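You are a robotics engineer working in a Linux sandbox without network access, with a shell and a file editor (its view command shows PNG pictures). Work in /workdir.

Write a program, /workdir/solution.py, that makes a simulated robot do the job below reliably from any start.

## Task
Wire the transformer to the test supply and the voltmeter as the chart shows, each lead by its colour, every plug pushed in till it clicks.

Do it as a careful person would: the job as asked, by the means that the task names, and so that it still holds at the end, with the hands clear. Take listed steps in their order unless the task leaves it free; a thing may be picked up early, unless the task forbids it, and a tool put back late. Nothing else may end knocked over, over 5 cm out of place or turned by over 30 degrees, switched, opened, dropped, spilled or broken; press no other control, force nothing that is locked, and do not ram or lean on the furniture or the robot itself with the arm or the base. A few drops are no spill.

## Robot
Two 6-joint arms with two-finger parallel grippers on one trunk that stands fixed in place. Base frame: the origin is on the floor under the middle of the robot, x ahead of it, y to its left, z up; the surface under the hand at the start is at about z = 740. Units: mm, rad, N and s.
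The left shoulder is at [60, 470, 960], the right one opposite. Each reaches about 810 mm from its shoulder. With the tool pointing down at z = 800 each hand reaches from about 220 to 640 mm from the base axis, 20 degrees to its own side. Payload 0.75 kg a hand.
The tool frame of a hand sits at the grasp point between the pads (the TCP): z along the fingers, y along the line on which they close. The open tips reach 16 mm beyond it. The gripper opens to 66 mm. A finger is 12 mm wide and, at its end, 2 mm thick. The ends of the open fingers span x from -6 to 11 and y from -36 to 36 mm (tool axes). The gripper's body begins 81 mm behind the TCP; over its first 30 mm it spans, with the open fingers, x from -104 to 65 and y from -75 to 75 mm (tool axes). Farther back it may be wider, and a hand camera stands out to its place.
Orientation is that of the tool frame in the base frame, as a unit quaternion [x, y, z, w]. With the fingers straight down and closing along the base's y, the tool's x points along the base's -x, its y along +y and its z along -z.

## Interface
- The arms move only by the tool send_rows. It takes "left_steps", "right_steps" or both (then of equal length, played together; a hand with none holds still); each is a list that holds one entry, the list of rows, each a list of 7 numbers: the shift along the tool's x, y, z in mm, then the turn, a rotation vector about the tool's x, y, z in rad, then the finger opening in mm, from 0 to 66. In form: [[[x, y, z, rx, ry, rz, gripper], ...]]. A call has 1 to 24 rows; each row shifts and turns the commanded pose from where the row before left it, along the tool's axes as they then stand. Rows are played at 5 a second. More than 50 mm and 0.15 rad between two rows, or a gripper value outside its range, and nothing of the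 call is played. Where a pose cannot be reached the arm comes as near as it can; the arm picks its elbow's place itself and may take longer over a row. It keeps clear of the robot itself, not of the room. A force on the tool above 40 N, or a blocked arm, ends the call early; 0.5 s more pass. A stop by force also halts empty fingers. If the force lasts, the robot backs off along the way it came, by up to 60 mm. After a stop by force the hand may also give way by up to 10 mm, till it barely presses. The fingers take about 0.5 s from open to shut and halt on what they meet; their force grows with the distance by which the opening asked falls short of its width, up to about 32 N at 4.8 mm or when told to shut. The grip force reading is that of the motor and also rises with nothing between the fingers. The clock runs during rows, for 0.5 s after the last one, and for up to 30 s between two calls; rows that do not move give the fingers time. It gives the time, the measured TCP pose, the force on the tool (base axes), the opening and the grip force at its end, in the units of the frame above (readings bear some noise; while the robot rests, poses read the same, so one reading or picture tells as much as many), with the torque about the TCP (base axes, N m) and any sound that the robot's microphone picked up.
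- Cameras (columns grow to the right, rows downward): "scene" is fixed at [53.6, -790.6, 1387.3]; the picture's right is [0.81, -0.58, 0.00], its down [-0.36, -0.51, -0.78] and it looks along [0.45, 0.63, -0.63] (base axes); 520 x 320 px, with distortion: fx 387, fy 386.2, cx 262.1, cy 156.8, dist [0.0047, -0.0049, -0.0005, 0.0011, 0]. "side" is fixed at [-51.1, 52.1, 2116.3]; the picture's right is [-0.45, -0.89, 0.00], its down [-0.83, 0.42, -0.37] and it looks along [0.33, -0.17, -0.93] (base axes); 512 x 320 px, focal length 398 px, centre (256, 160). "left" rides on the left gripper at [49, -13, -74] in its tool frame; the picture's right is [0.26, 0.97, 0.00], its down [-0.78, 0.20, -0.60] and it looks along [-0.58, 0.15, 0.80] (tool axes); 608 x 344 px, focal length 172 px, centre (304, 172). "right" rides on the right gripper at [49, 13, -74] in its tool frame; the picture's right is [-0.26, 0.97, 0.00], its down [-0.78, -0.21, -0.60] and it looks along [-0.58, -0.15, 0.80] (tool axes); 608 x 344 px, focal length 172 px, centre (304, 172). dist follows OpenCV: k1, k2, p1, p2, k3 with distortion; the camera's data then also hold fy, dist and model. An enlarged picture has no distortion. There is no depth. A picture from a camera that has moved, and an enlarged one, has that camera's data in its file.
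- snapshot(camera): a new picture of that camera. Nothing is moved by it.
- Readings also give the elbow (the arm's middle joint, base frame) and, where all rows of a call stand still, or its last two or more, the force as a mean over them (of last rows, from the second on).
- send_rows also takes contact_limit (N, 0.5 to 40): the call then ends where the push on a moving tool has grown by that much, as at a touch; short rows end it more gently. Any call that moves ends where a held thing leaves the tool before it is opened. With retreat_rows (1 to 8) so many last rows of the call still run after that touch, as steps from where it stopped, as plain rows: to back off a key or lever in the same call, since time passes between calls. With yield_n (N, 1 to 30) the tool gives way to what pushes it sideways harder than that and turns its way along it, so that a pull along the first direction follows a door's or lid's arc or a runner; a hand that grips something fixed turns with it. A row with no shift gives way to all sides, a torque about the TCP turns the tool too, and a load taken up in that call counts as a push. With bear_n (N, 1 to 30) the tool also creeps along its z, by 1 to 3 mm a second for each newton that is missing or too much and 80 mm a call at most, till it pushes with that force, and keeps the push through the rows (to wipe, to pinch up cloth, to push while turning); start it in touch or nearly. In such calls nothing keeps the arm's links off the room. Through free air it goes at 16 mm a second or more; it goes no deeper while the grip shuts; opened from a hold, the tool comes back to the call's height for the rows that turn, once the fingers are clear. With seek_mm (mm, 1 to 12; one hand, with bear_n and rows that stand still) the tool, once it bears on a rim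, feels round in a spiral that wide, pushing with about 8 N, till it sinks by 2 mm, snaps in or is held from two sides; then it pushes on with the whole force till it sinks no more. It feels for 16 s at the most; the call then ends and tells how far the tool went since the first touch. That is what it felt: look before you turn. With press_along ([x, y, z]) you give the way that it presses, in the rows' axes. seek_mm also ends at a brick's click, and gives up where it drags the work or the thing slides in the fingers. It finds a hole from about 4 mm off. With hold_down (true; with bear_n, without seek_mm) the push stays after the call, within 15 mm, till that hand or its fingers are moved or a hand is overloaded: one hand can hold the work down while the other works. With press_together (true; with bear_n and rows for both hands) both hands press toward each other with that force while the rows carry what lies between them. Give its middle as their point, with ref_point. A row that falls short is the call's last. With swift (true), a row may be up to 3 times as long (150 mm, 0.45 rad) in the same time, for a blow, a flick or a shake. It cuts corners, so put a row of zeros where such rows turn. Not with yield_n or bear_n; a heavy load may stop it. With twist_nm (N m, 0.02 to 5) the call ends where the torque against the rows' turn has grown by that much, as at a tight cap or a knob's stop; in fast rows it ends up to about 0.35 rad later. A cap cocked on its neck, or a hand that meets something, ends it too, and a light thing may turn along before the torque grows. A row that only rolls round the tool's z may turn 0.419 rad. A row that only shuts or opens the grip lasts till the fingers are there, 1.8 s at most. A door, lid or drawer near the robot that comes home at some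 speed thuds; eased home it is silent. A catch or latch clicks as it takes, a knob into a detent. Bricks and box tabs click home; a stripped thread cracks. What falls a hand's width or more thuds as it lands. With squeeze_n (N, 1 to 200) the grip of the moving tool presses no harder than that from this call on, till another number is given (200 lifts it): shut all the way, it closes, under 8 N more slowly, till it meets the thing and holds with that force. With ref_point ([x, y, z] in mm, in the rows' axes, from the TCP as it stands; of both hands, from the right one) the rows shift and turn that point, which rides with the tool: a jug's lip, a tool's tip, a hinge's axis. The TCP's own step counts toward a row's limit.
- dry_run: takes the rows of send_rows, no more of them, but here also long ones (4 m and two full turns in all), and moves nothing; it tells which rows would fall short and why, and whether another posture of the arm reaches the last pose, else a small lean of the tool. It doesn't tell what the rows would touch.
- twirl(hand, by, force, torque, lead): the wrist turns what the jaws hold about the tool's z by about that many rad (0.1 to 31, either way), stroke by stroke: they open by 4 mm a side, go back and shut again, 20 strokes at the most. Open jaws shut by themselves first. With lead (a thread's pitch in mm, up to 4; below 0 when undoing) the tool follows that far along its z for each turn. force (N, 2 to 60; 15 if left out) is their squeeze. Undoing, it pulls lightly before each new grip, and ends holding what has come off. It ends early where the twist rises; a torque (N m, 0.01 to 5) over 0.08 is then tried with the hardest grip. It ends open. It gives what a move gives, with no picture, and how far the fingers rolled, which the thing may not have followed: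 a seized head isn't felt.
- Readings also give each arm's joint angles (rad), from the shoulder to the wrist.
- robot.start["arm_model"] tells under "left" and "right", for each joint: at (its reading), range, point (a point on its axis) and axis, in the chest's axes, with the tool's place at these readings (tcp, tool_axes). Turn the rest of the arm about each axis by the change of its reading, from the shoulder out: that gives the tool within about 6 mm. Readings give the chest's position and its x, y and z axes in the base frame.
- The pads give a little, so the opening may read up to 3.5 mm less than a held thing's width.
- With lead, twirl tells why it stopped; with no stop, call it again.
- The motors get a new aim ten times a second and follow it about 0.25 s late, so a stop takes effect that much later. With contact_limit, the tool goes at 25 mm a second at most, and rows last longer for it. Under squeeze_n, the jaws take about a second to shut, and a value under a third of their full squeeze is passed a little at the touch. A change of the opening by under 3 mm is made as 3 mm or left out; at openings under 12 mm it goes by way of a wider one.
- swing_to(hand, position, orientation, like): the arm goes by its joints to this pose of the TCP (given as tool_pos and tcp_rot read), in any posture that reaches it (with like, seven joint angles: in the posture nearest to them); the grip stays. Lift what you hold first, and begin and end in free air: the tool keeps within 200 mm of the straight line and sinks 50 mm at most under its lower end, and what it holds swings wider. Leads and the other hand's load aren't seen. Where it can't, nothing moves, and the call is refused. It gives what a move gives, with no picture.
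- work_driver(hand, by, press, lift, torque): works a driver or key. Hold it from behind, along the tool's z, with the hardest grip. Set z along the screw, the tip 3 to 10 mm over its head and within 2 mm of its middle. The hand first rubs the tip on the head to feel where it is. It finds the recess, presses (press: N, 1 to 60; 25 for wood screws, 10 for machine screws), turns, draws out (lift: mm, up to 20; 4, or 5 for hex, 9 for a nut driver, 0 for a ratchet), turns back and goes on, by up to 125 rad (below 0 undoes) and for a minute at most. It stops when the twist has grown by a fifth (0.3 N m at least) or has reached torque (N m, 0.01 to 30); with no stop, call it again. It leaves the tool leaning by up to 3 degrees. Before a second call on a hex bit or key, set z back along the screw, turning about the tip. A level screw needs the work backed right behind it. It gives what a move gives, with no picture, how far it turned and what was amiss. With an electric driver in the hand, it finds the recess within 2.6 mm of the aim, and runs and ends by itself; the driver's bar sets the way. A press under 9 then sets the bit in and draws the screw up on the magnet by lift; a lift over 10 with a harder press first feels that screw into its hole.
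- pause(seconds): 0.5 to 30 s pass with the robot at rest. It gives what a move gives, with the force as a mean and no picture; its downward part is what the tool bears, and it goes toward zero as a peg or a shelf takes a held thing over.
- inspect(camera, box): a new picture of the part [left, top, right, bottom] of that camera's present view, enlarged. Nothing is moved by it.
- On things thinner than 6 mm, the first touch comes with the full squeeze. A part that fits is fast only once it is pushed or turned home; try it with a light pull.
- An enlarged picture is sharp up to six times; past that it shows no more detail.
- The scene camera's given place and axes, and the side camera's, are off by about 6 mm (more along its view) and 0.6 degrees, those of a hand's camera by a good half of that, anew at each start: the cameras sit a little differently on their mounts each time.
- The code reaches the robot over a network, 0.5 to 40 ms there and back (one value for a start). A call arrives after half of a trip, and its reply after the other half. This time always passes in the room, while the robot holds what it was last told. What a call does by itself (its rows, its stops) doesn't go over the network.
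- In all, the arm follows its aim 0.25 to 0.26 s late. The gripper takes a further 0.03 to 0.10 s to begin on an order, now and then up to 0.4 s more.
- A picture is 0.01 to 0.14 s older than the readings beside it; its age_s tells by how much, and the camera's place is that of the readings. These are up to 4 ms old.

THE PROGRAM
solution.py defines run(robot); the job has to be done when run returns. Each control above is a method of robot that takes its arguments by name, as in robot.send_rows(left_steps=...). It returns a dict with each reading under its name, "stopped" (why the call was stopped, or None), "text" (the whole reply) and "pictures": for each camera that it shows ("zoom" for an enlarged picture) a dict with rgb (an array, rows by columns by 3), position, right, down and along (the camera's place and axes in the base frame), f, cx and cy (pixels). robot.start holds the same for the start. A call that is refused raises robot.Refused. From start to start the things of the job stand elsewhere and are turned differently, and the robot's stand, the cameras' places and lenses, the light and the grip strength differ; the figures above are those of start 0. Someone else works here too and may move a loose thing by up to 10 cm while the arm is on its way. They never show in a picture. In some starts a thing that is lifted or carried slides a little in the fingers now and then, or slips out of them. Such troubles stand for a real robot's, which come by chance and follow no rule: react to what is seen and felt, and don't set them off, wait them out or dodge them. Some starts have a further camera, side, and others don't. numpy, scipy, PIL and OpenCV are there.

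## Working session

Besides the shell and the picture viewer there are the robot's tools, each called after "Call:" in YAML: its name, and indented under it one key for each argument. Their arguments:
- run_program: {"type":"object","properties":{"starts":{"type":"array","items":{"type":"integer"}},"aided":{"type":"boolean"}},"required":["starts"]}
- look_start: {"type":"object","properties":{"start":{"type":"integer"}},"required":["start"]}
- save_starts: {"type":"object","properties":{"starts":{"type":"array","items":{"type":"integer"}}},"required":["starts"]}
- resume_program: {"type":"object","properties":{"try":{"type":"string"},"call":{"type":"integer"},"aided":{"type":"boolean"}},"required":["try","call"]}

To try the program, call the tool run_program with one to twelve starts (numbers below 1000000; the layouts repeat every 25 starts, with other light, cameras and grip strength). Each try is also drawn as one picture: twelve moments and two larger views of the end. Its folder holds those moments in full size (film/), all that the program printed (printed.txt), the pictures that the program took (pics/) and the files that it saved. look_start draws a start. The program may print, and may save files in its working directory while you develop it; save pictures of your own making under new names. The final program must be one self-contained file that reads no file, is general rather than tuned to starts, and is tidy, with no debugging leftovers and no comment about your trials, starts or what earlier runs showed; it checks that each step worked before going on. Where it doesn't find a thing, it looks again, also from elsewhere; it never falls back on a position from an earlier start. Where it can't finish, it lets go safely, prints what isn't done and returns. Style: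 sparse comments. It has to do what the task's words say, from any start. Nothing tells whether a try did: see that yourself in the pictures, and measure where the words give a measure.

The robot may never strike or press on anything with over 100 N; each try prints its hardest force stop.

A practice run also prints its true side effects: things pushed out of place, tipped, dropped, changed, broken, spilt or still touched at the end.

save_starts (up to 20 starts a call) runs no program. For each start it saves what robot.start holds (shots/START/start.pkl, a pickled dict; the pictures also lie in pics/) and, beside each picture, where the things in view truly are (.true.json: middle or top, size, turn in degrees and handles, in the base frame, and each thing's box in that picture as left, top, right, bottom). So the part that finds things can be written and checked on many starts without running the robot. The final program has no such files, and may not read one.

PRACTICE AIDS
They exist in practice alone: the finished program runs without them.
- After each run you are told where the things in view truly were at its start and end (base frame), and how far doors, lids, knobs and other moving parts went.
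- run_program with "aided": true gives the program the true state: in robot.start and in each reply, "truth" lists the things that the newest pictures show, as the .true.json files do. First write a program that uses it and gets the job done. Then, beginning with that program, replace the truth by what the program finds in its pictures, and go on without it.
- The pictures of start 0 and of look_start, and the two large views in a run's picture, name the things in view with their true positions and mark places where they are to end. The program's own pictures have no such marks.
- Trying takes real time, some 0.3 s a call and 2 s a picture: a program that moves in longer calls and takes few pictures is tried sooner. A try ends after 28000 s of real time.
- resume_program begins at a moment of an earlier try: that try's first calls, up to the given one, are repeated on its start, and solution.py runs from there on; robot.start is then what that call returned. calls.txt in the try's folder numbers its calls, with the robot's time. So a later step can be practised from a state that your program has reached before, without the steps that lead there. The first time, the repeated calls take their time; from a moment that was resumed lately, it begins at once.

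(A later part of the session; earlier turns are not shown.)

Call:
run_program:
  starts: [77700,77704,77707,77709,77711,77715,77718,77719,77720,77721,77723,77724]

```text
start 77700: the program ran to its end; ended at 697 s after 680 calls; force stops 0; side effects: none; picture: runs/055_start77700/film.png
truly, at the start (base frame, mm): brown lead middle [295.0, 93.0, 744.0]; brown plug middle [407.0, 96.0, 747.0], turned -107.0 degrees; brown plug middle [386.0, 28.0, 746.0], turned -107.0 degrees; blue lead middle [329.0, 166.0, 744.0]; blue plug middle [403.0, 250.0, 746.0], turned -60.0 degrees; blue plug middle [439.0, 188.0, 746.0], turned -61.0 degrees; green lead middle [328.0, -96.0, 743.0]; green plug middle [428.0, -45.0, 746.0], turned -82.0 degrees; green plug middle [438.0, -116.0, 746.0], turned -82.0 degrees; black lead middle [246.0, -409.0, 743.0]; black plug middle [307.0, -315.0, 746.0], turned -52.0 degrees; black plug middle [351.0, -372.0, 746.0], turned -52.0 degrees; red lead middle [364.0, -274.0, 743.0]; red plug middle [471.0, -248.0, 746.0], turned -92.0 degrees; red plug middle [469.0, -320.0, 746.0], turned -92.0 degrees; rewound transformer middle [587.0, -100.0, 792.0], turned -90.0 degrees
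truly, at the end (base frame, mm): brown lead middle [427.0, 28.0, 763.0]; brown plug middle [507.0, 153.0, 788.0], turned -90.0 degrees; brown plug middle [507.0, -80.0, 788.0], turned -91.0 degrees; blue lead middle [419.0, 39.0, 773.0]; blue plug middle [507.0, -44.0, 788.0], turned -91.0 degrees; blue plug middle [507.0, 115.0, 788.0], turned -89.0 degrees; green lead middle [420.0, 43.0, 772.0]; green plug middle [507.0, -8.0, 788.0], turned -90.0 degrees; green plug middle [506.0, 77.0, 788.0], turned -89.0 degrees; black lead middle [408.0, -205.0, 769.0]; black plug middle [507.0, -126.0, 788.0], turned -91.0 degrees; black plug middle [507.0, -285.0, 788.0], turned -90.0 degrees; red lead middle [406.0, -257.0, 765.0]; red plug middle [507.0, -198.0, 788.0], turned -90.0 degrees; red plug middle [506.0, -325.0, 788.0], turned -90.0 degrees
done: all ten plugs clicked home

start 77704: the program ran to its end; ended at 680 s after 663 calls; force stops 0; side effects: none; picture: runs/055_start77704/film.png
truly, at the start (base frame, mm): brown lead middle [300.0, 51.0, 743.0]; brown plug middle [391.0, 117.0, 746.0], turned -73.0 degrees; brown plug middle [412.0, 48.0, 746.0], turned -73.0 degrees; blue lead middle [344.0, 150.0, 743.0]; blue plug middle [427.0, 220.0, 746.0], turned -63.0 degrees; blue plug middle [460.0, 156.0, 746.0], turned -63.0 degrees; green lead middle [361.0, -61.0, 743.0]; green plug middle [471.0, -38.0, 746.0], turned -97.0 degrees; green plug middle [462.0, -110.0, 746.0], turned -97.0 degrees; black lead middle [342.0, -371.0, 743.0]; black plug middle [446.0, -329.0, 746.0], turned -87.0 degrees; black plug middle [450.0, -401.0, 746.0], turned -87.0 degrees; red lead middle [263.0, -102.0, 744.0]; red plug middle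 [372.0, -73.0, 747.0], turned -93.0 degrees; red plug middle [367.0, -144.0, 746.0], turned -93.0 degrees; rewound transformer middle [587.0, -50.0, 792.0], turned -90.0 degrees
truly, at the end (base frame, mm): brown lead middle [424.0, 94.0, 763.0]; brown plug middle [507.0, 203.0, 788.0], turned -90.0 degrees; brown plug middle [507.0, -30.0, 788.0], turned -90.0 degrees; blue lead middle [428.0, 82.0, 768.0]; blue plug middle [507.0, 6.0, 788.0], turned -91.0 degrees; blue plug middle [507.0, 165.0, 788.0], turned -89.0 degrees; green lead middle [415.0, 87.0, 771.0]; green plug middle [507.0, 42.0, 788.0], turned -91.0 degrees; green plug middle [506.0, 127.0, 788.0], turned -89.0 degrees; black lead middle [420.0, -153.0, 776.0]; black plug middle [507.0, -235.0, 788.0], turned -91.0 degrees; black plug middle [507.0, -77.0, 788.0], turned -89.0 degrees; red lead middle [422.0, -215.0, 769.0]; red plug middle [507.0, -275.0, 788.0], turned -91.0 degrees; red plug middle [507.0, -148.0, 788.0], turned -89.0 degrees
done: all ten plugs clicked home

start 77707: the program ran to its end; ended at 725 s after 696 calls; force stops 0; side effects: none; picture: runs/055_start77707/film.png
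truly, at the start (base frame, mm): brown lead middle [312.0, 158.0, 743.0]; brown plug middle [429.0, 142.0, 746.0], turned -128.0 degrees; brown plug middle [385.0, 85.0, 746.0], turned -128.0 degrees; blue lead middle [259.0, 250.0, 743.0]; blue plug middle [371.0, 265.0, 746.0], turned -101.0 degrees; blue plug middle [356.0, 194.0, 746.0], turned -101.0 degrees; green lead middle [358.0, -103.0, 743.0]; green plug middle [453.0, -44.0, 746.0], turned -77.0 degrees; green plug middle [469.0, -114.0, 746.0], turned -77.0 degrees; black lead middle [381.0, -416.0, 743.0]; black plug middle [467.0, -344.0, 746.0], turned -69.0 degrees; black plug middle [493.0, -411.0, 746.0], turned -69.0 degrees; red lead middle [341.0, -299.0, 743.0]; red plug middle [409.0, -210.0, 746.0], turned -56.0 degrees; red plug middle [449.0, -270.0, 746.0], turned -56.0 degrees; rewound transformer middle [587.0, -50.0, 792.0], turned -90.0 degrees
truly, at the end (base frame, mm): brown lead middle [422.0, 82.0, 765.0]; brown plug middle [507.0, 203.0, 788.0], turned -89.0 degrees; brown plug middle [507.0, -30.0, 788.0], turned -91.0 degrees; blue lead middle [427.0, 83.0, 771.0]; blue plug middle [506.0, 6.0, 788.0], turned -91.0 degrees; blue plug middle [506.0, 165.0, 788.0], turned -89.0 degrees; green lead middle [416.0, 88.0, 770.0]; green plug middle [507.0, 42.0, 788.0], turned -91.0 degrees; green plug middle [507.0, 127.0, 788.0], turned -89.0 degrees; black lead middle [419.0, -160.0, 782.0]; black plug middle [507.0, -235.0, 788.0], turned -91.0 degrees; black plug middle [506.0, -76.0, 788.0], turned -89.0 degrees; red lead middle [406.0, -211.0, 764.0]; red plug middle [507.0, -148.0, 788.0], turned -90.0 degrees; red plug middle [506.0, -275.0, 788.0], turned -90.0 degrees
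done: all ten plugs clicked home

start 77709: the program ran to its end; ended at 706 s after 674 calls; force stops 0; side effects: none; picture: runs/055_start77709/film.png
truly, at the start (base frame, mm): brown lead middle [336.0, 148.0, 744.0]; brown plug middle [446.0, 151.0, 747.0], turned -110.0 degrees; brown plug middle [428.0, 78.0, 746.0], turned -110.0 degrees; blue lead middle [360.0, 227.0, 744.0]; blue plug middle [435.0, 309.0, 746.0], turned -60.0 degrees; blue plug middle [471.0, 246.0, 746.0], turned -60.0 degrees; green lead middle [297.0, -37.0, 743.0]; green plug middle [409.0, -30.0, 746.0], turned -105.0 degrees; green plug middle [390.0, -100.0, 746.0], turned -105.0 degrees; black lead middle [377.0, -406.0, 743.0]; black plug middle [456.0, -326.0, 746.0], turned -64.0 degrees; black plug middle [488.0, -391.0, 746.0], turned -64.0 degrees; red lead middle [356.0, -163.0, 743.0]; red plug middle [459.0, -118.0, 746.0], turned -85.0 degrees; red plug middle [465.0, -190.0, 746.0], turned -85.0 degrees; rewound transformer middle [587.0, -50.0, 792.0], turned -90.0 degrees
truly, at the end (base frame, mm): brown lead middle [422.0, 78.0, 769.0]; brown plug middle [507.0, 203.0, 788.0], turned -89.0 degrees; brown plug middle [506.0, -30.0, 788.0], turned -90.0 degrees; blue lead middle [434.0, 85.0, 774.0]; blue plug middle [507.0, 165.0, 788.0], turned -90.0 degrees; blue plug middle [506.0, 6.0, 788.0], turned -91.0 degrees; green lead middle [419.0, 88.0, 764.0]; green plug middle [507.0, 42.0, 788.0], turned -91.0 degrees; green plug middle [506.0, 127.0, 788.0], turned -89.0 degrees; black lead middle [419.0, -158.0, 783.0]; black plug middle [507.0, -235.0, 788.0], turned -91.0 degrees; black plug middle [507.0, -76.0, 788.0], turned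 -90.0 degrees; red lead middle [406.0, -210.0, 764.0]; red plug middle [507.0, -148.0, 788.0], turned -90.0 degrees; red plug middle [506.0, -275.0, 788.0], turned -90.0 degrees
done: all ten plugs clicked home

start 77711: the program ran to its end; ended at 740 s after 734 calls; force stops 0; side effects: none; picture: runs/055_start77711/film.png
truly, at the start (base frame, mm): brown lead middle [304.0, -19.0, 744.0]; brown plug middle [390.0, 63.0, 746.0], turned -64.0 degrees; brown plug middle [408.0, -7.0, 747.0], turned -62.0 degrees; blue lead middle [365.0, 197.0, 743.0]; blue plug middle [477.0, 185.0, 746.0], turned -115.0 degrees; blue plug middle [446.0, 120.0, 746.0], turned -115.0 degrees; green lead middle [329.0, -111.0, 744.0]; green plug middle [437.0, -81.0, 746.0], turned -94.0 degrees; green plug middle [434.0, -152.0, 746.0], turned -92.0 degrees; black lead middle [291.0, -446.0, 743.0]; black plug middle [372.0, -369.0, 746.0], turned -65.0 degrees; black plug middle [402.0, -434.0, 746.0], turned -65.0 degrees; red lead middle [338.0, -219.0, 743.0]; red plug middle [449.0, -202.0, 746.0], turned -100.0 degrees; red plug middle [437.0, -273.0, 746.0], turned -100.0 degrees; rewound transformer middle [587.0, -100.0, 792.0], turned -90.0 degrees
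truly, at the end (base frame, mm): brown lead middle [426.0, 38.0, 761.0]; brown plug middle [506.0, 153.0, 788.0], turned -90.0 degrees; brown plug middle [506.0, -80.0, 788.0], turned -91.0 degrees; blue lead middle [426.0, 44.0, 770.0]; blue plug middle [507.0, -44.0, 788.0], turned -91.0 degrees; blue plug middle [507.0, 115.0, 788.0], turned -89.0 degrees; green lead middle [405.0, 25.0, 764.0]; green plug middle [507.0, 77.0, 788.0], turned -90.0 degrees; green plug middle [506.0, -8.0, 788.0], turned -90.0 degrees; black lead middle [419.0, -209.0, 782.0]; black plug middle [507.0, -285.0, 788.0], turned -91.0 degrees; black plug middle [507.0, -126.0, 788.0], turned -89.0 degrees; red lead middle [406.0, -261.0, 765.0]; red plug middle [507.0, -198.0, 788.0], turned -90.0 degrees; red plug middle [507.0, -325.0, 788.0], turned -90.0 degrees
setback: the fingers do not get down to the blue plug
done: all ten plugs clicked home

start 77715: the program ran to its end; ended at 652 s after 664 calls; force stops 0; side effects: none; picture: runs/055_start77715/film.png
truly, at the start (base frame, mm): brown lead middle [359.0, 184.0, 743.0]; brown plug middle [464.0, 225.0, 746.0], turned -87.0 degrees; brown plug middle [467.0, 153.0, 746.0], turned -87.0 degrees; blue lead middle [348.0, 349.0, 743.0]; blue plug middle [456.0, 380.0, 746.0], turned -93.0 degrees; blue plug middle [452.0, 308.0, 746.0], turned -93.0 degrees; green lead middle [361.0, -9.0, 743.0]; green plug middle [428.0, 81.0, 746.0], turned -56.0 degrees; green plug middle [469.0, 22.0, 746.0], turned -56.0 degrees; black lead middle [248.0, -182.0, 743.0]; black plug middle [331.0, -106.0, 746.0], turned -67.0 degrees; black plug middle [360.0, -172.0, 746.0], turned -66.0 degrees; red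 lead middle [352.0, -78.0, 744.0]; red plug middle [463.0, -46.0, 746.0], turned -98.0 degrees; red plug middle [452.0, -117.0, 746.0], turned -98.0 degrees; rewound transformer middle [587.0, 50.0, 792.0], turned -90.0 degrees
truly, at the end (base frame, mm): brown lead middle [421.0, 186.0, 763.0]; brown plug middle [506.0, 303.0, 788.0], turned -89.0 degrees; brown plug middle [506.0, 70.0, 788.0], turned -91.0 degrees; blue lead middle [419.0, 187.0, 780.0]; blue plug middle [507.0, 106.0, 788.0], turned -91.0 degrees; blue plug middle [507.0, 265.0, 788.0], turned -89.0 degrees; green lead middle [416.0, 191.0, 767.0]; green plug middle [507.0, 142.0, 788.0], turned -91.0 degrees; green plug middle [506.0, 227.0, 788.0], turned -90.0 degrees; black lead middle [421.0, -63.0, 786.0]; black plug middle [507.0, -135.0, 788.0], turned -91.0 degrees; black plug middle [507.0, 23.0, 788.0], turned -88.0 degrees; red lead middle [406.0, -118.0, 764.0]; red plug middle [506.0, -48.0, 788.0], turned -90.0 degrees; red plug middle [506.0, -175.0, 788.0], turned -90.0 degrees
done: all ten plugs clicked home

start 77718: the program ran to its end; ended at 714 s after 692 calls; force stops 0; side effects: none; picture: runs/055_start77718/film.png
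truly, at the start (base frame, mm): brown lead middle [297.0, 118.0, 744.0]; brown plug middle [409.0, 125.0, 746.0], turned -107.0 degrees; brown plug middle [390.0, 56.0, 746.0], turned -106.0 degrees; blue lead middle [262.0, 186.0, 744.0]; blue plug middle [340.0, 267.0, 746.0], turned -63.0 degrees; blue plug middle [373.0, 203.0, 747.0], turned -63.0 degrees; green lead middle [346.0, -102.0, 743.0]; green plug middle [445.0, -49.0, 746.0], turned -81.0 degrees; green plug middle [456.0, -121.0, 746.0], turned -81.0 degrees; black lead middle [308.0, -360.0, 743.0]; black plug middle [417.0, -331.0, 746.0], turned -94.0 degrees; black plug middle [412.0, -403.0, 746.0], turned -94.0 degrees; red lead middle [321.0, -221.0, 743.0]; red plug middle [424.0, -176.0, 746.0], turned -85.0 degrees; red plug middle [430.0, -248.0, 746.0], turned -85.0 degrees; rewound transformer middle [587.0, -50.0, 792.0], turned -90.0 degrees
truly, at the end (base frame, mm): brown lead middle [422.0, 85.0, 764.0]; brown plug middle [507.0, 203.0, 788.0], turned -89.0 degrees; brown plug middle [507.0, -30.0, 788.0], turned -91.0 degrees; blue lead middle [416.0, 76.0, 768.0]; blue plug middle [507.0, 165.0, 788.0], turned -90.0 degrees; blue plug middle [507.0, 6.0, 788.0], turned -90.0 degrees; green lead middle [415.0, 82.0, 773.0]; green plug middle [507.0, 42.0, 788.0], turned -91.0 degrees; green plug middle [507.0, 127.0, 788.0], turned -90.0 degrees; black lead middle [419.0, -158.0, 782.0]; black plug middle [507.0, -235.0, 788.0], turned -91.0 degrees; black plug middle [507.0, -76.0, 788.0], turned -89.0 degrees; red lead middle [406.0, -210.0, 764.0]; red plug middle [507.0, -148.0, 788.0], turned -90.0 degrees; red plug middle [507.0, -275.0, 788.0], turned -90.0 degrees
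done: all ten plugs clicked home

start 77719: the program ran to its end; ended at 825 s after 807 calls; force stops 1, the hardest at 40 N; side effects: none; picture: runs/055_start77719/film.png
truly, at the start (base frame, mm): brown lead middle [292.0, 80.0, 743.0]; brown plug middle [392.0, 131.0, 746.0], turned -82.0 degrees; brown plug middle [402.0, 60.0, 746.0], turned -82.0 degrees; blue lead middle [352.0, 212.0, 743.0]; blue plug middle [452.0, 263.0, 746.0], turned -82.0 degrees; blue plug middle [462.0, 191.0, 746.0], turned -82.0 degrees; green lead middle [353.0, -125.0, 743.0]; green plug middle [431.0, -44.0, 746.0], turned -63.0 degrees; green plug middle [463.0, -108.0, 746.0], turned -63.0 degrees; black lead middle [428.0, -408.0, 743.0]; black plug middle [532.0, -365.0, 746.0], turned -87.0 degrees; black plug middle [536.0, -437.0, 746.0], turned -87.0 degrees; red lead middle [262.0, -131.0, 744.0]; red plug middle [355.0, -60.0, 746.0], turned -70.0 degrees; red plug middle [374.0, -148.0, 747.0], turned -80.0 degrees; rewound transformer middle [587.0, -50.0, 792.0], turned -90.0 degrees
truly, at the end (base frame, mm): brown lead middle [418.0, 103.0, 770.0]; brown plug middle [506.0, 203.0, 788.0], turned -90.0 degrees; brown plug middle [506.0, -23.0, 788.0], turned -93.0 degrees; blue lead middle [439.0, 73.0, 772.0]; blue plug middle [508.0, 13.0, 788.0], turned -94.0 degrees; blue plug middle [506.0, 165.0, 788.0], turned -89.0 degrees; green lead middle [416.0, 99.0, 773.0]; green plug middle [509.0, 49.0, 788.0], turned -93.0 degrees; green plug middle [507.0, 127.0, 788.0], turned -90.0 degrees; black lead middle [417.0, -150.0, 779.0]; black plug middle [507.0, -235.0, 788.0], turned -91.0 degrees; black plug middle [503.0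, -69.0, 788.0], turned -91.0 degrees; red lead middle [418.0, -210.0, 770.0]; red plug middle [506.0, -275.0, 788.0], turned -91.0 degrees; red plug middle [500.0, -141.0, 788.0], turned -92.0 degrees
setback: another cord has got between the fingers
setback: another cord has got between the fingers
setback: the lead or the hand caught on something
setback: another cord has got between the fingers
done: all ten plugs clicked home

start 77720: the program ran to its end; ended at 678 s after 664 calls; force stops 0; side effects: none; picture: runs/055_start77720/film.png
truly, at the start (base frame, mm): brown lead middle [334.0, 13.0, 743.0]; brown plug middle [440.0, 51.0, 746.0], turned -89.0 degrees; brown plug middle [441.0, -21.0, 746.0], turned -89.0 degrees; blue lead middle [315.0, 113.0, 743.0]; blue plug middle [407.0, 177.0, 746.0], turned -74.0 degrees; blue plug middle [427.0, 108.0, 746.0], turned -74.0 degrees; green lead middle [348.0, -91.0, 743.0]; green plug middle [460.0, -92.0, 746.0], turned -110.0 degrees; green plug middle [436.0, -160.0, 746.0], turned -110.0 degrees; black lead middle [259.0, -326.0, 744.0]; black plug middle [376.0, -311.0, 747.0], turned -100.0 degrees; black plug middle [348.0, -392.0, 746.0], turned -108.0 degrees; red lead middle [356.0, -288.0, 743.0]; red plug middle [468.0, -275.0, 746.0], turned -102.0 degrees; red plug middle [452.0, -346.0, 746.0], turned -100.0 degrees; rewound transformer middle [587.0, -100.0, 792.0], turned -90.0 degrees
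truly, at the end (base frame, mm): brown lead middle [422.0, 44.0, 765.0]; brown plug middle [507.0, 153.0, 788.0], turned -89.0 degrees; brown plug middle [507.0, -80.0, 788.0], turned -91.0 degrees; blue lead middle [441.0, 21.0, 772.0]; blue plug middle [507.0, -44.0, 788.0], turned -91.0 degrees; blue plug middle [506.0, 115.0, 788.0], turned -90.0 degrees; green lead middle [418.0, 46.0, 767.0]; green plug middle [506.0, -8.0, 788.0], turned -91.0 degrees; green plug middle [506.0, 77.0, 788.0], turned -89.0 degrees; black lead middle [430.0, -196.0, 770.0]; black plug middle [507.0, -285.0, 788.0], turned -91.0 degrees; black plug middle [507.0, -126.0, 788.0], turned -89.0 degrees; red lead middle [405.0, -261.0, 766.0]; red plug middle [507.0, -198.0, 788.0], turned -90.0 degrees; red plug middle [506.0, -325.0, 788.0], turned -90.0 degrees
setback: the plug, as it is held, cannot be brought to its socket
done: all ten plugs clicked home

start 77721: the program ran to its end; ended at 646 s after 631 calls; force stops 0; side effects: none; picture: runs/055_start77721/film.png
truly, at the start (base frame, mm): brown lead middle [313.0, -23.0, 744.0]; brown plug middle [417.0, 23.0, 746.0], turned -84.0 degrees; brown plug middle [422.0, -48.0, 746.0], turned -86.0 degrees; blue lead middle [289.0, 241.0, 743.0]; blue plug middle [389.0, 292.0, 746.0], turned -81.0 degrees; blue plug middle [400.0, 221.0, 746.0], turned -81.0 degrees; green lead middle [363.0, -35.0, 743.0]; green plug middle [473.0, -14.0, 746.0], turned -98.0 degrees; green plug middle [464.0, -86.0, 746.0], turned -97.0 degrees; black lead middle [289.0, -303.0, 744.0]; black plug middle [401.0, -311.0, 747.0], turned -110.0 degrees; black plug middle [374.0, -376.0, 746.0], turned -114.0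 degrees; red lead middle [303.0, -243.0, 744.0]; red plug middle [382.0, -163.0, 746.0], turned -62.0 degrees; red plug middle [414.0, -227.0, 746.0], turned -65.0 degrees; rewound transformer middle [587.0, -50.0, 792.0], turned -90.0 degrees
truly, at the end (base frame, mm): brown lead middle [421.0, 86.0, 762.0]; brown plug middle [507.0, 203.0, 788.0], turned -89.0 degrees; brown plug middle [506.0, -30.0, 788.0], turned -91.0 degrees; blue lead middle [422.0, 87.0, 777.0]; blue plug middle [506.0, 6.0, 788.0], turned -91.0 degrees; blue plug middle [507.0, 165.0, 788.0], turned -89.0 degrees; green lead middle [415.0, 90.0, 769.0]; green plug middle [506.0, 42.0, 788.0], turned -91.0 degrees; green plug middle [507.0, 127.0, 788.0], turned -89.0 degrees; black lead middle [421.0, -154.0, 776.0]; black plug middle [507.0, -235.0, 788.0], turned -91.0 degrees; black plug middle [507.0, -76.0, 788.0], turned -90.0 degrees; red lead middle [406.0, -211.0, 765.0]; red plug middle [507.0, -148.0, 788.0], turned -90.0 degrees; red plug middle [506.0, -275.0, 788.0], turned -90.0 degrees
done: all ten plugs clicked home

start 77723: the program ran to its end; ended at 710 s after 711 calls; force stops 0; side effects: none; picture: runs/055_start77723/film.png
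truly, at the start (base frame, mm): brown lead middle [347.0, 71.0, 743.0]; brown plug middle [445.0, 125.0, 746.0], turned -80.0 degrees; brown plug middle [458.0, 54.0, 746.0], turned -80.0 degrees; blue lead middle [313.0, 176.0, 743.0]; blue plug middle [405.0, 240.0, 746.0], turned -74.0 degrees; blue plug middle [425.0, 170.0, 746.0], turned -74.0 degrees; green lead middle [316.0, -93.0, 743.0]; green plug middle [414.0, -39.0, 746.0], turned -80.0 degrees; green plug middle [427.0, -110.0, 746.0], turned -80.0 degrees; black lead middle [275.0, -373.0, 743.0]; black plug middle [366.0, -308.0, 746.0], turned -74.0 degrees; black plug middle [387.0, -377.0, 746.0], turned -74.0 degrees; red lead middle [323.0, -195.0, 743.0]; red plug middle [435.0, -182.0, 746.0], turned -102.0 degrees; red plug middle [420.0, -253.0, 746.0], turned -102.0 degrees; rewound transformer middle [587.0, -50.0, 792.0], turned -90.0 degrees
truly, at the end (base frame, mm): brown lead middle [420.0, 87.0, 765.0]; brown plug middle [506.0, 203.0, 788.0], turned -89.0 degrees; brown plug middle [507.0, -30.0, 788.0], turned -91.0 degrees; blue lead middle [428.0, 87.0, 770.0]; blue plug middle [506.0, 6.0, 788.0], turned -91.0 degrees; blue plug middle [507.0, 165.0, 788.0], turned -89.0 degrees; green lead middle [414.0, 83.0, 775.0]; green plug middle [507.0, 42.0, 788.0], turned -91.0 degrees; green plug middle [506.0, 127.0, 788.0], turned -90.0 degrees; black lead middle [408.0, -159.0, 767.0]; black plug middle [506.0, -76.0, 788.0], turned -90.0 degrees; black plug middle [507.0, -235.0, 788.0], turned -90.0 degrees; red lead middle [406.0, -211.0, 765.0]; red plug middle [507.0, -148.0, 788.0], turned -90.0 degrees; red plug middle [507.0, -275.0, 788.0], turned -90.0 degrees
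setback: the plug did not click into supply earth
done: all ten plugs clicked home

start 77724: the program ran to its end; ended at 666 s after 664 calls; force stops 0; side effects: none; picture: runs/055_start77724/film.png
truly, at the start (base frame, mm): brown lead middle [327.0, 73.0, 743.0]; brown plug middle [417.0, 140.0, 746.0], turned -72.0 degrees; brown plug middle [439.0, 71.0, 746.0], turned -72.0 degrees; blue lead middle [394.0, 247.0, 743.0]; blue plug middle [479.0, 320.0, 746.0], turned -68.0 degrees; blue plug middle [506.0, 253.0, 746.0], turned -68.0 degrees; green lead middle [353.0, -70.0, 743.0]; green plug middle [437.0, 4.0, 746.0], turned -68.0 degrees; green plug middle [464.0, -62.0, 746.0], turned -68.0 degrees; black lead middle [330.0, -318.0, 743.0]; black plug middle [442.0, -313.0, 746.0], turned -107.0 degrees; black plug middle [422.0, -382.0, 746.0], turned -107.0 degrees; red lead middle [312.0, -203.0, 743.0]; red plug middle [412.0, -151.0, 746.0], turned -81.0 degrees; red plug middle [423.0, -222.0, 746.0], turned -81.0 degrees; rewound transformer middle [587.0, -50.0, 792.0], turned -90.0 degrees
truly, at the end (base frame, mm): brown lead middle [423.0, 89.0, 761.0]; brown plug middle [506.0, 203.0, 788.0], turned -89.0 degrees; brown plug middle [507.0, -30.0, 788.0], turned -91.0 degrees; blue lead middle [422.0, 88.0, 778.0]; blue plug middle [507.0, 6.0, 788.0], turned -91.0 degrees; blue plug middle [507.0, 165.0, 788.0], turned -89.0 degrees; green lead middle [416.0, 90.0, 768.0]; green plug middle [506.0, 42.0, 788.0], turned -91.0 degrees; green plug middle [507.0, 127.0, 788.0], turned -89.0 degrees; black lead middle [419.0, -158.0, 782.0]; black plug middle [506.0, -235.0, 788.0], turned -91.0 degrees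; black plug middle [506.0, -76.0, 788.0], turned -90.0 degrees; red lead middle [406.0, -210.0, 764.0]; red plug middle [507.0, -148.0, 788.0], turned -90.0 degrees; red plug middle [506.0, -275.0, 788.0], turned -90.0 degrees
done: all ten plugs clicked home
```

```bash
cd /workdir; for r in runs/055*; do echo "== $r"; cat $r/printed.txt; done
```

```text
== runs/055_start77700
done: all ten plugs clicked home
== runs/055_start77704
done: all ten plugs clicked home
== runs/055_start77707
done: all ten plugs clicked home
== runs/055_start77709
done: all ten plugs clicked home
== runs/055_start77711
setback: the fingers do not get down to the blue plug
done: all ten plugs clicked home
== runs/055_start77715
done: all ten plugs clicked home
== runs/055_start77718
done: all ten plugs clicked home
== runs/055_start77719
setback: another cord has got between the fingers
setback: another cord has got between the fingers
setback: the lead or the hand caught on something
setback: another cord has got between the fingers
done: all ten plugs clicked home
== runs/055_start77720
setback: the plug, as it is held, cannot be brought to its socket
done: all ten plugs clicked home
== runs/055_start77721
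done: all ten plugs clicked home
== runs/055_start77723
setback: the plug did not click into supply earth
done: all ten plugs clicked home
== runs/055_start77724
done: all ten plugs clicked home
```

```bash
cd /workdir && md5sum solution.py dev/final_b.py && wc -l solution.py && ls runs | tail -15 && python -m py_compile solution.py && echo ok
```

```text
f2cf744d194536a2ef5bb4cf3a0c0745  solution.py
f2cf744d194536a2ef5bb4cf3a0c0745  dev/final_b.py
2027 solution.py
054_start66616
054_start66617
054_start66622
055_start77700
055_start77704
055_start77707
055_start77709
055_start77711
055_start77715
055_start77718
055_start77719
055_start77720
055_start77721
055_start77723
055_start77724
ok
```

View /workdir/runs/055_start77719/film.png

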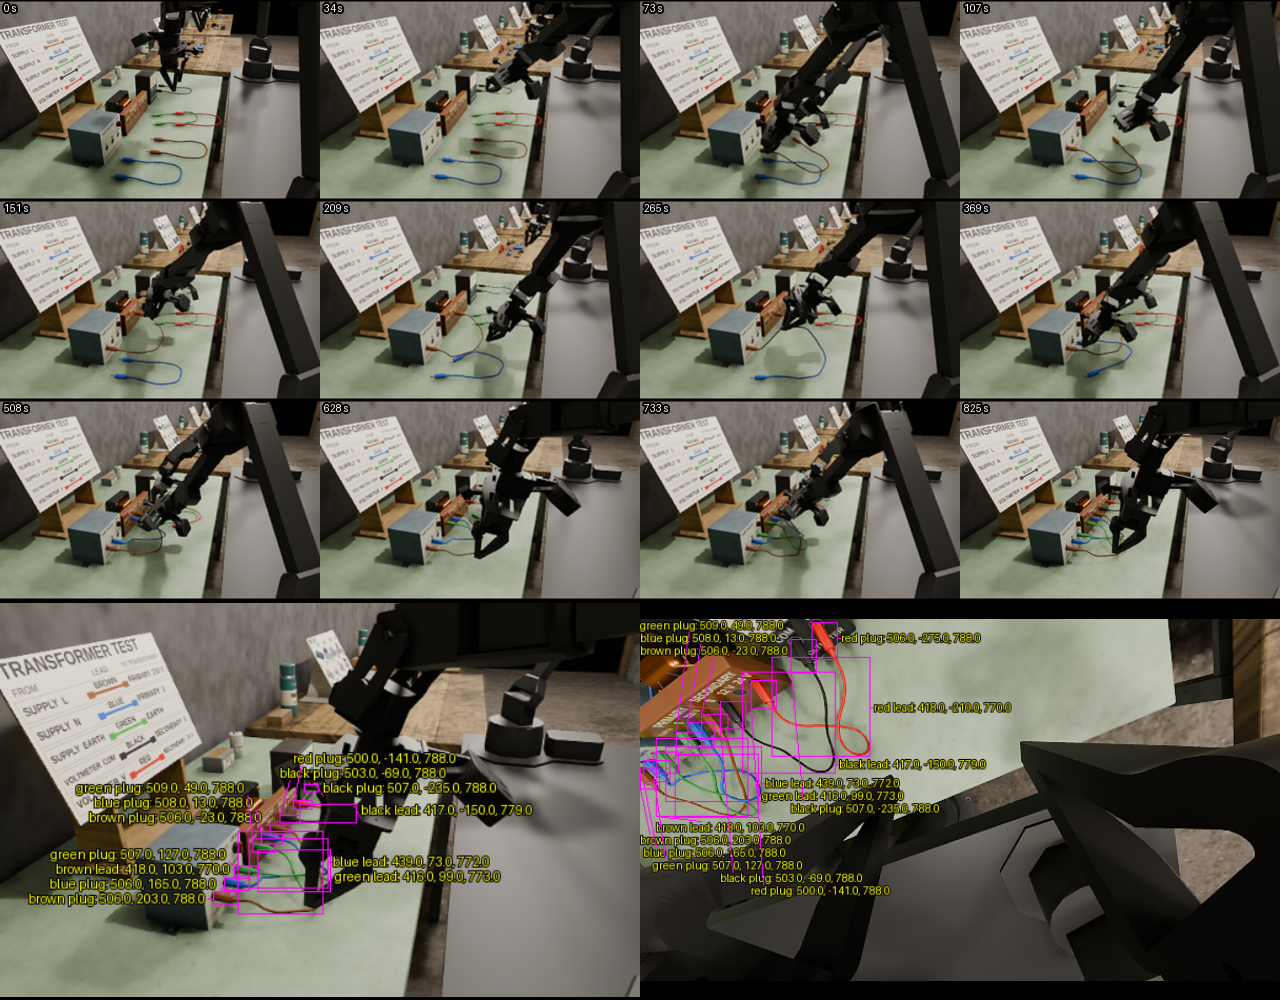

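```bash
cd /workdir && grep -n -i -E "open\(|pickle|imread|imwrite|np\.load|np\.save|truth|DEV|trial|earlier run|start [0-9]" solution.py | head; echo ---; grep -n "print(" solution.py; echo ---; sed -n 1,70p solution.py; echo ---; for d in runs/055_*; do echo "$d: $(tr '\n' '|' < $d/printed.txt | cut -c1-400)"; done
```

```text
---
1997:            print('setback:', trouble)
2021:                print(f'not done: the {colour} plug is not seen to be home in {socket}')
2023:            print('done: all ten plugs clicked home')
---
"""Wire the transformer to the test supply and the voltmeter.

Work is done in the bench frame: the origin lies on the table under the middle of the
transformer's panel, x runs into the panels, y to the left, z up.
"""
import contextlib
import itertools

import cv2
import numpy as np
from scipy.ndimage import gaussian_filter1d
from scipy.spatial.transform import Rotation

CHART = {
    'brown': ('supply L', 'primary 230 V'),
    'blue': ('supply N', 'primary 0'),
    'green': ('supply earth', 'transformer earth'),
    'black': ('voltmeter COM', 'secondary 0'),
    'red': ('voltmeter V', 'secondary 24 V'),
}

# Instrument fronts: socket -> (instrument, y)
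SOCKETS = {
    'supply L': ('supply', 255.8), 'supply N': ('supply', 217.8), 'supply earth': ('supply', 179.9),
    'transformer earth': ('transformer', 95.), 'primary 0': ('transformer', 59.),
    'primary 230 V': ('transformer', 23.), 'secondary 0': ('transformer', -23.),
    'secondary 12 V': ('transformer', -59.), 'secondary 24 V': ('transformer', -95.),
    'voltmeter COM': ('voltmeter', -182.), 'voltmeter V': ('voltmeter', -222.),
}
WANTED = {socket: colour for colour, sockets in CHART.items() for socket in sockets}
GROUPS = (('voltmeter V', 'voltmeter COM'), ('secondary 24 V', 'secondary 0'),
          ('primary 230 V', 'primary 0', 'transformer earth'), ('supply earth', 'supply N', 'supply L'))
SOCKET_Z = 48.
TABLE_Z = 740.

# Plug, along its axis from the front of its body
PIN, BODY, CONE, FLAT = 13.3, 30., 9.3, 6.47
CORD = 290.

X, Y, Z = np.eye(3)
rng = np.random.default_rng(0)


def rx(a):
    c, s = np.cos(a), np.sin(a)
    return np.array([[1, 0, 0], [0, c, -s], [0, s, c]])


def ry(a):
    c, s = np.cos(a), np.sin(a)
    return np.array([[c, 0, s], [0, 1, 0], [-s, 0, c]])


def rz(a):
    c, s = np.cos(a), np.sin(a)
    return np.array([[c, -s, 0], [s, c, 0], [0, 0, 1]])


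def rot(v):
    return Rotation.from_rotvec(v).as_matrix()


def rotvec(R):
    return Rotation.from_matrix(R).as_rotvec()


def norm(v):
    return np.linalg.norm(v, axis=-1)


---
runs/055_start77700: done: all ten plugs clicked home|
runs/055_start77704: done: all ten plugs clicked home|
runs/055_start77707: done: all ten plugs clicked home|
runs/055_start77709: done: all ten plugs clicked home|
runs/055_start77711: setback: the fingers do not get down to the blue plug|done: all ten plugs clicked home|
runs/055_start77715: done: all ten plugs clicked home|
runs/055_start77718: done: all ten plugs clicked home|
runs/055_start77719: setback: another cord has got between the fingers|setback: another cord has got between the fingers|setback: the lead or the hand caught on something|setback: another cord has got between the fingers|done: all ten plugs clicked home|
runs/055_start77720: setback: the plug, as it is held, cannot be brought to its socket|done: all ten plugs clicked home|
runs/055_start77721: done: all ten plugs clicked home|
runs/055_start77723: setback: the plug did not click into supply earth|done: all ten plugs clicked home|
runs/055_start77724: done: all ten plugs clicked home|
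```

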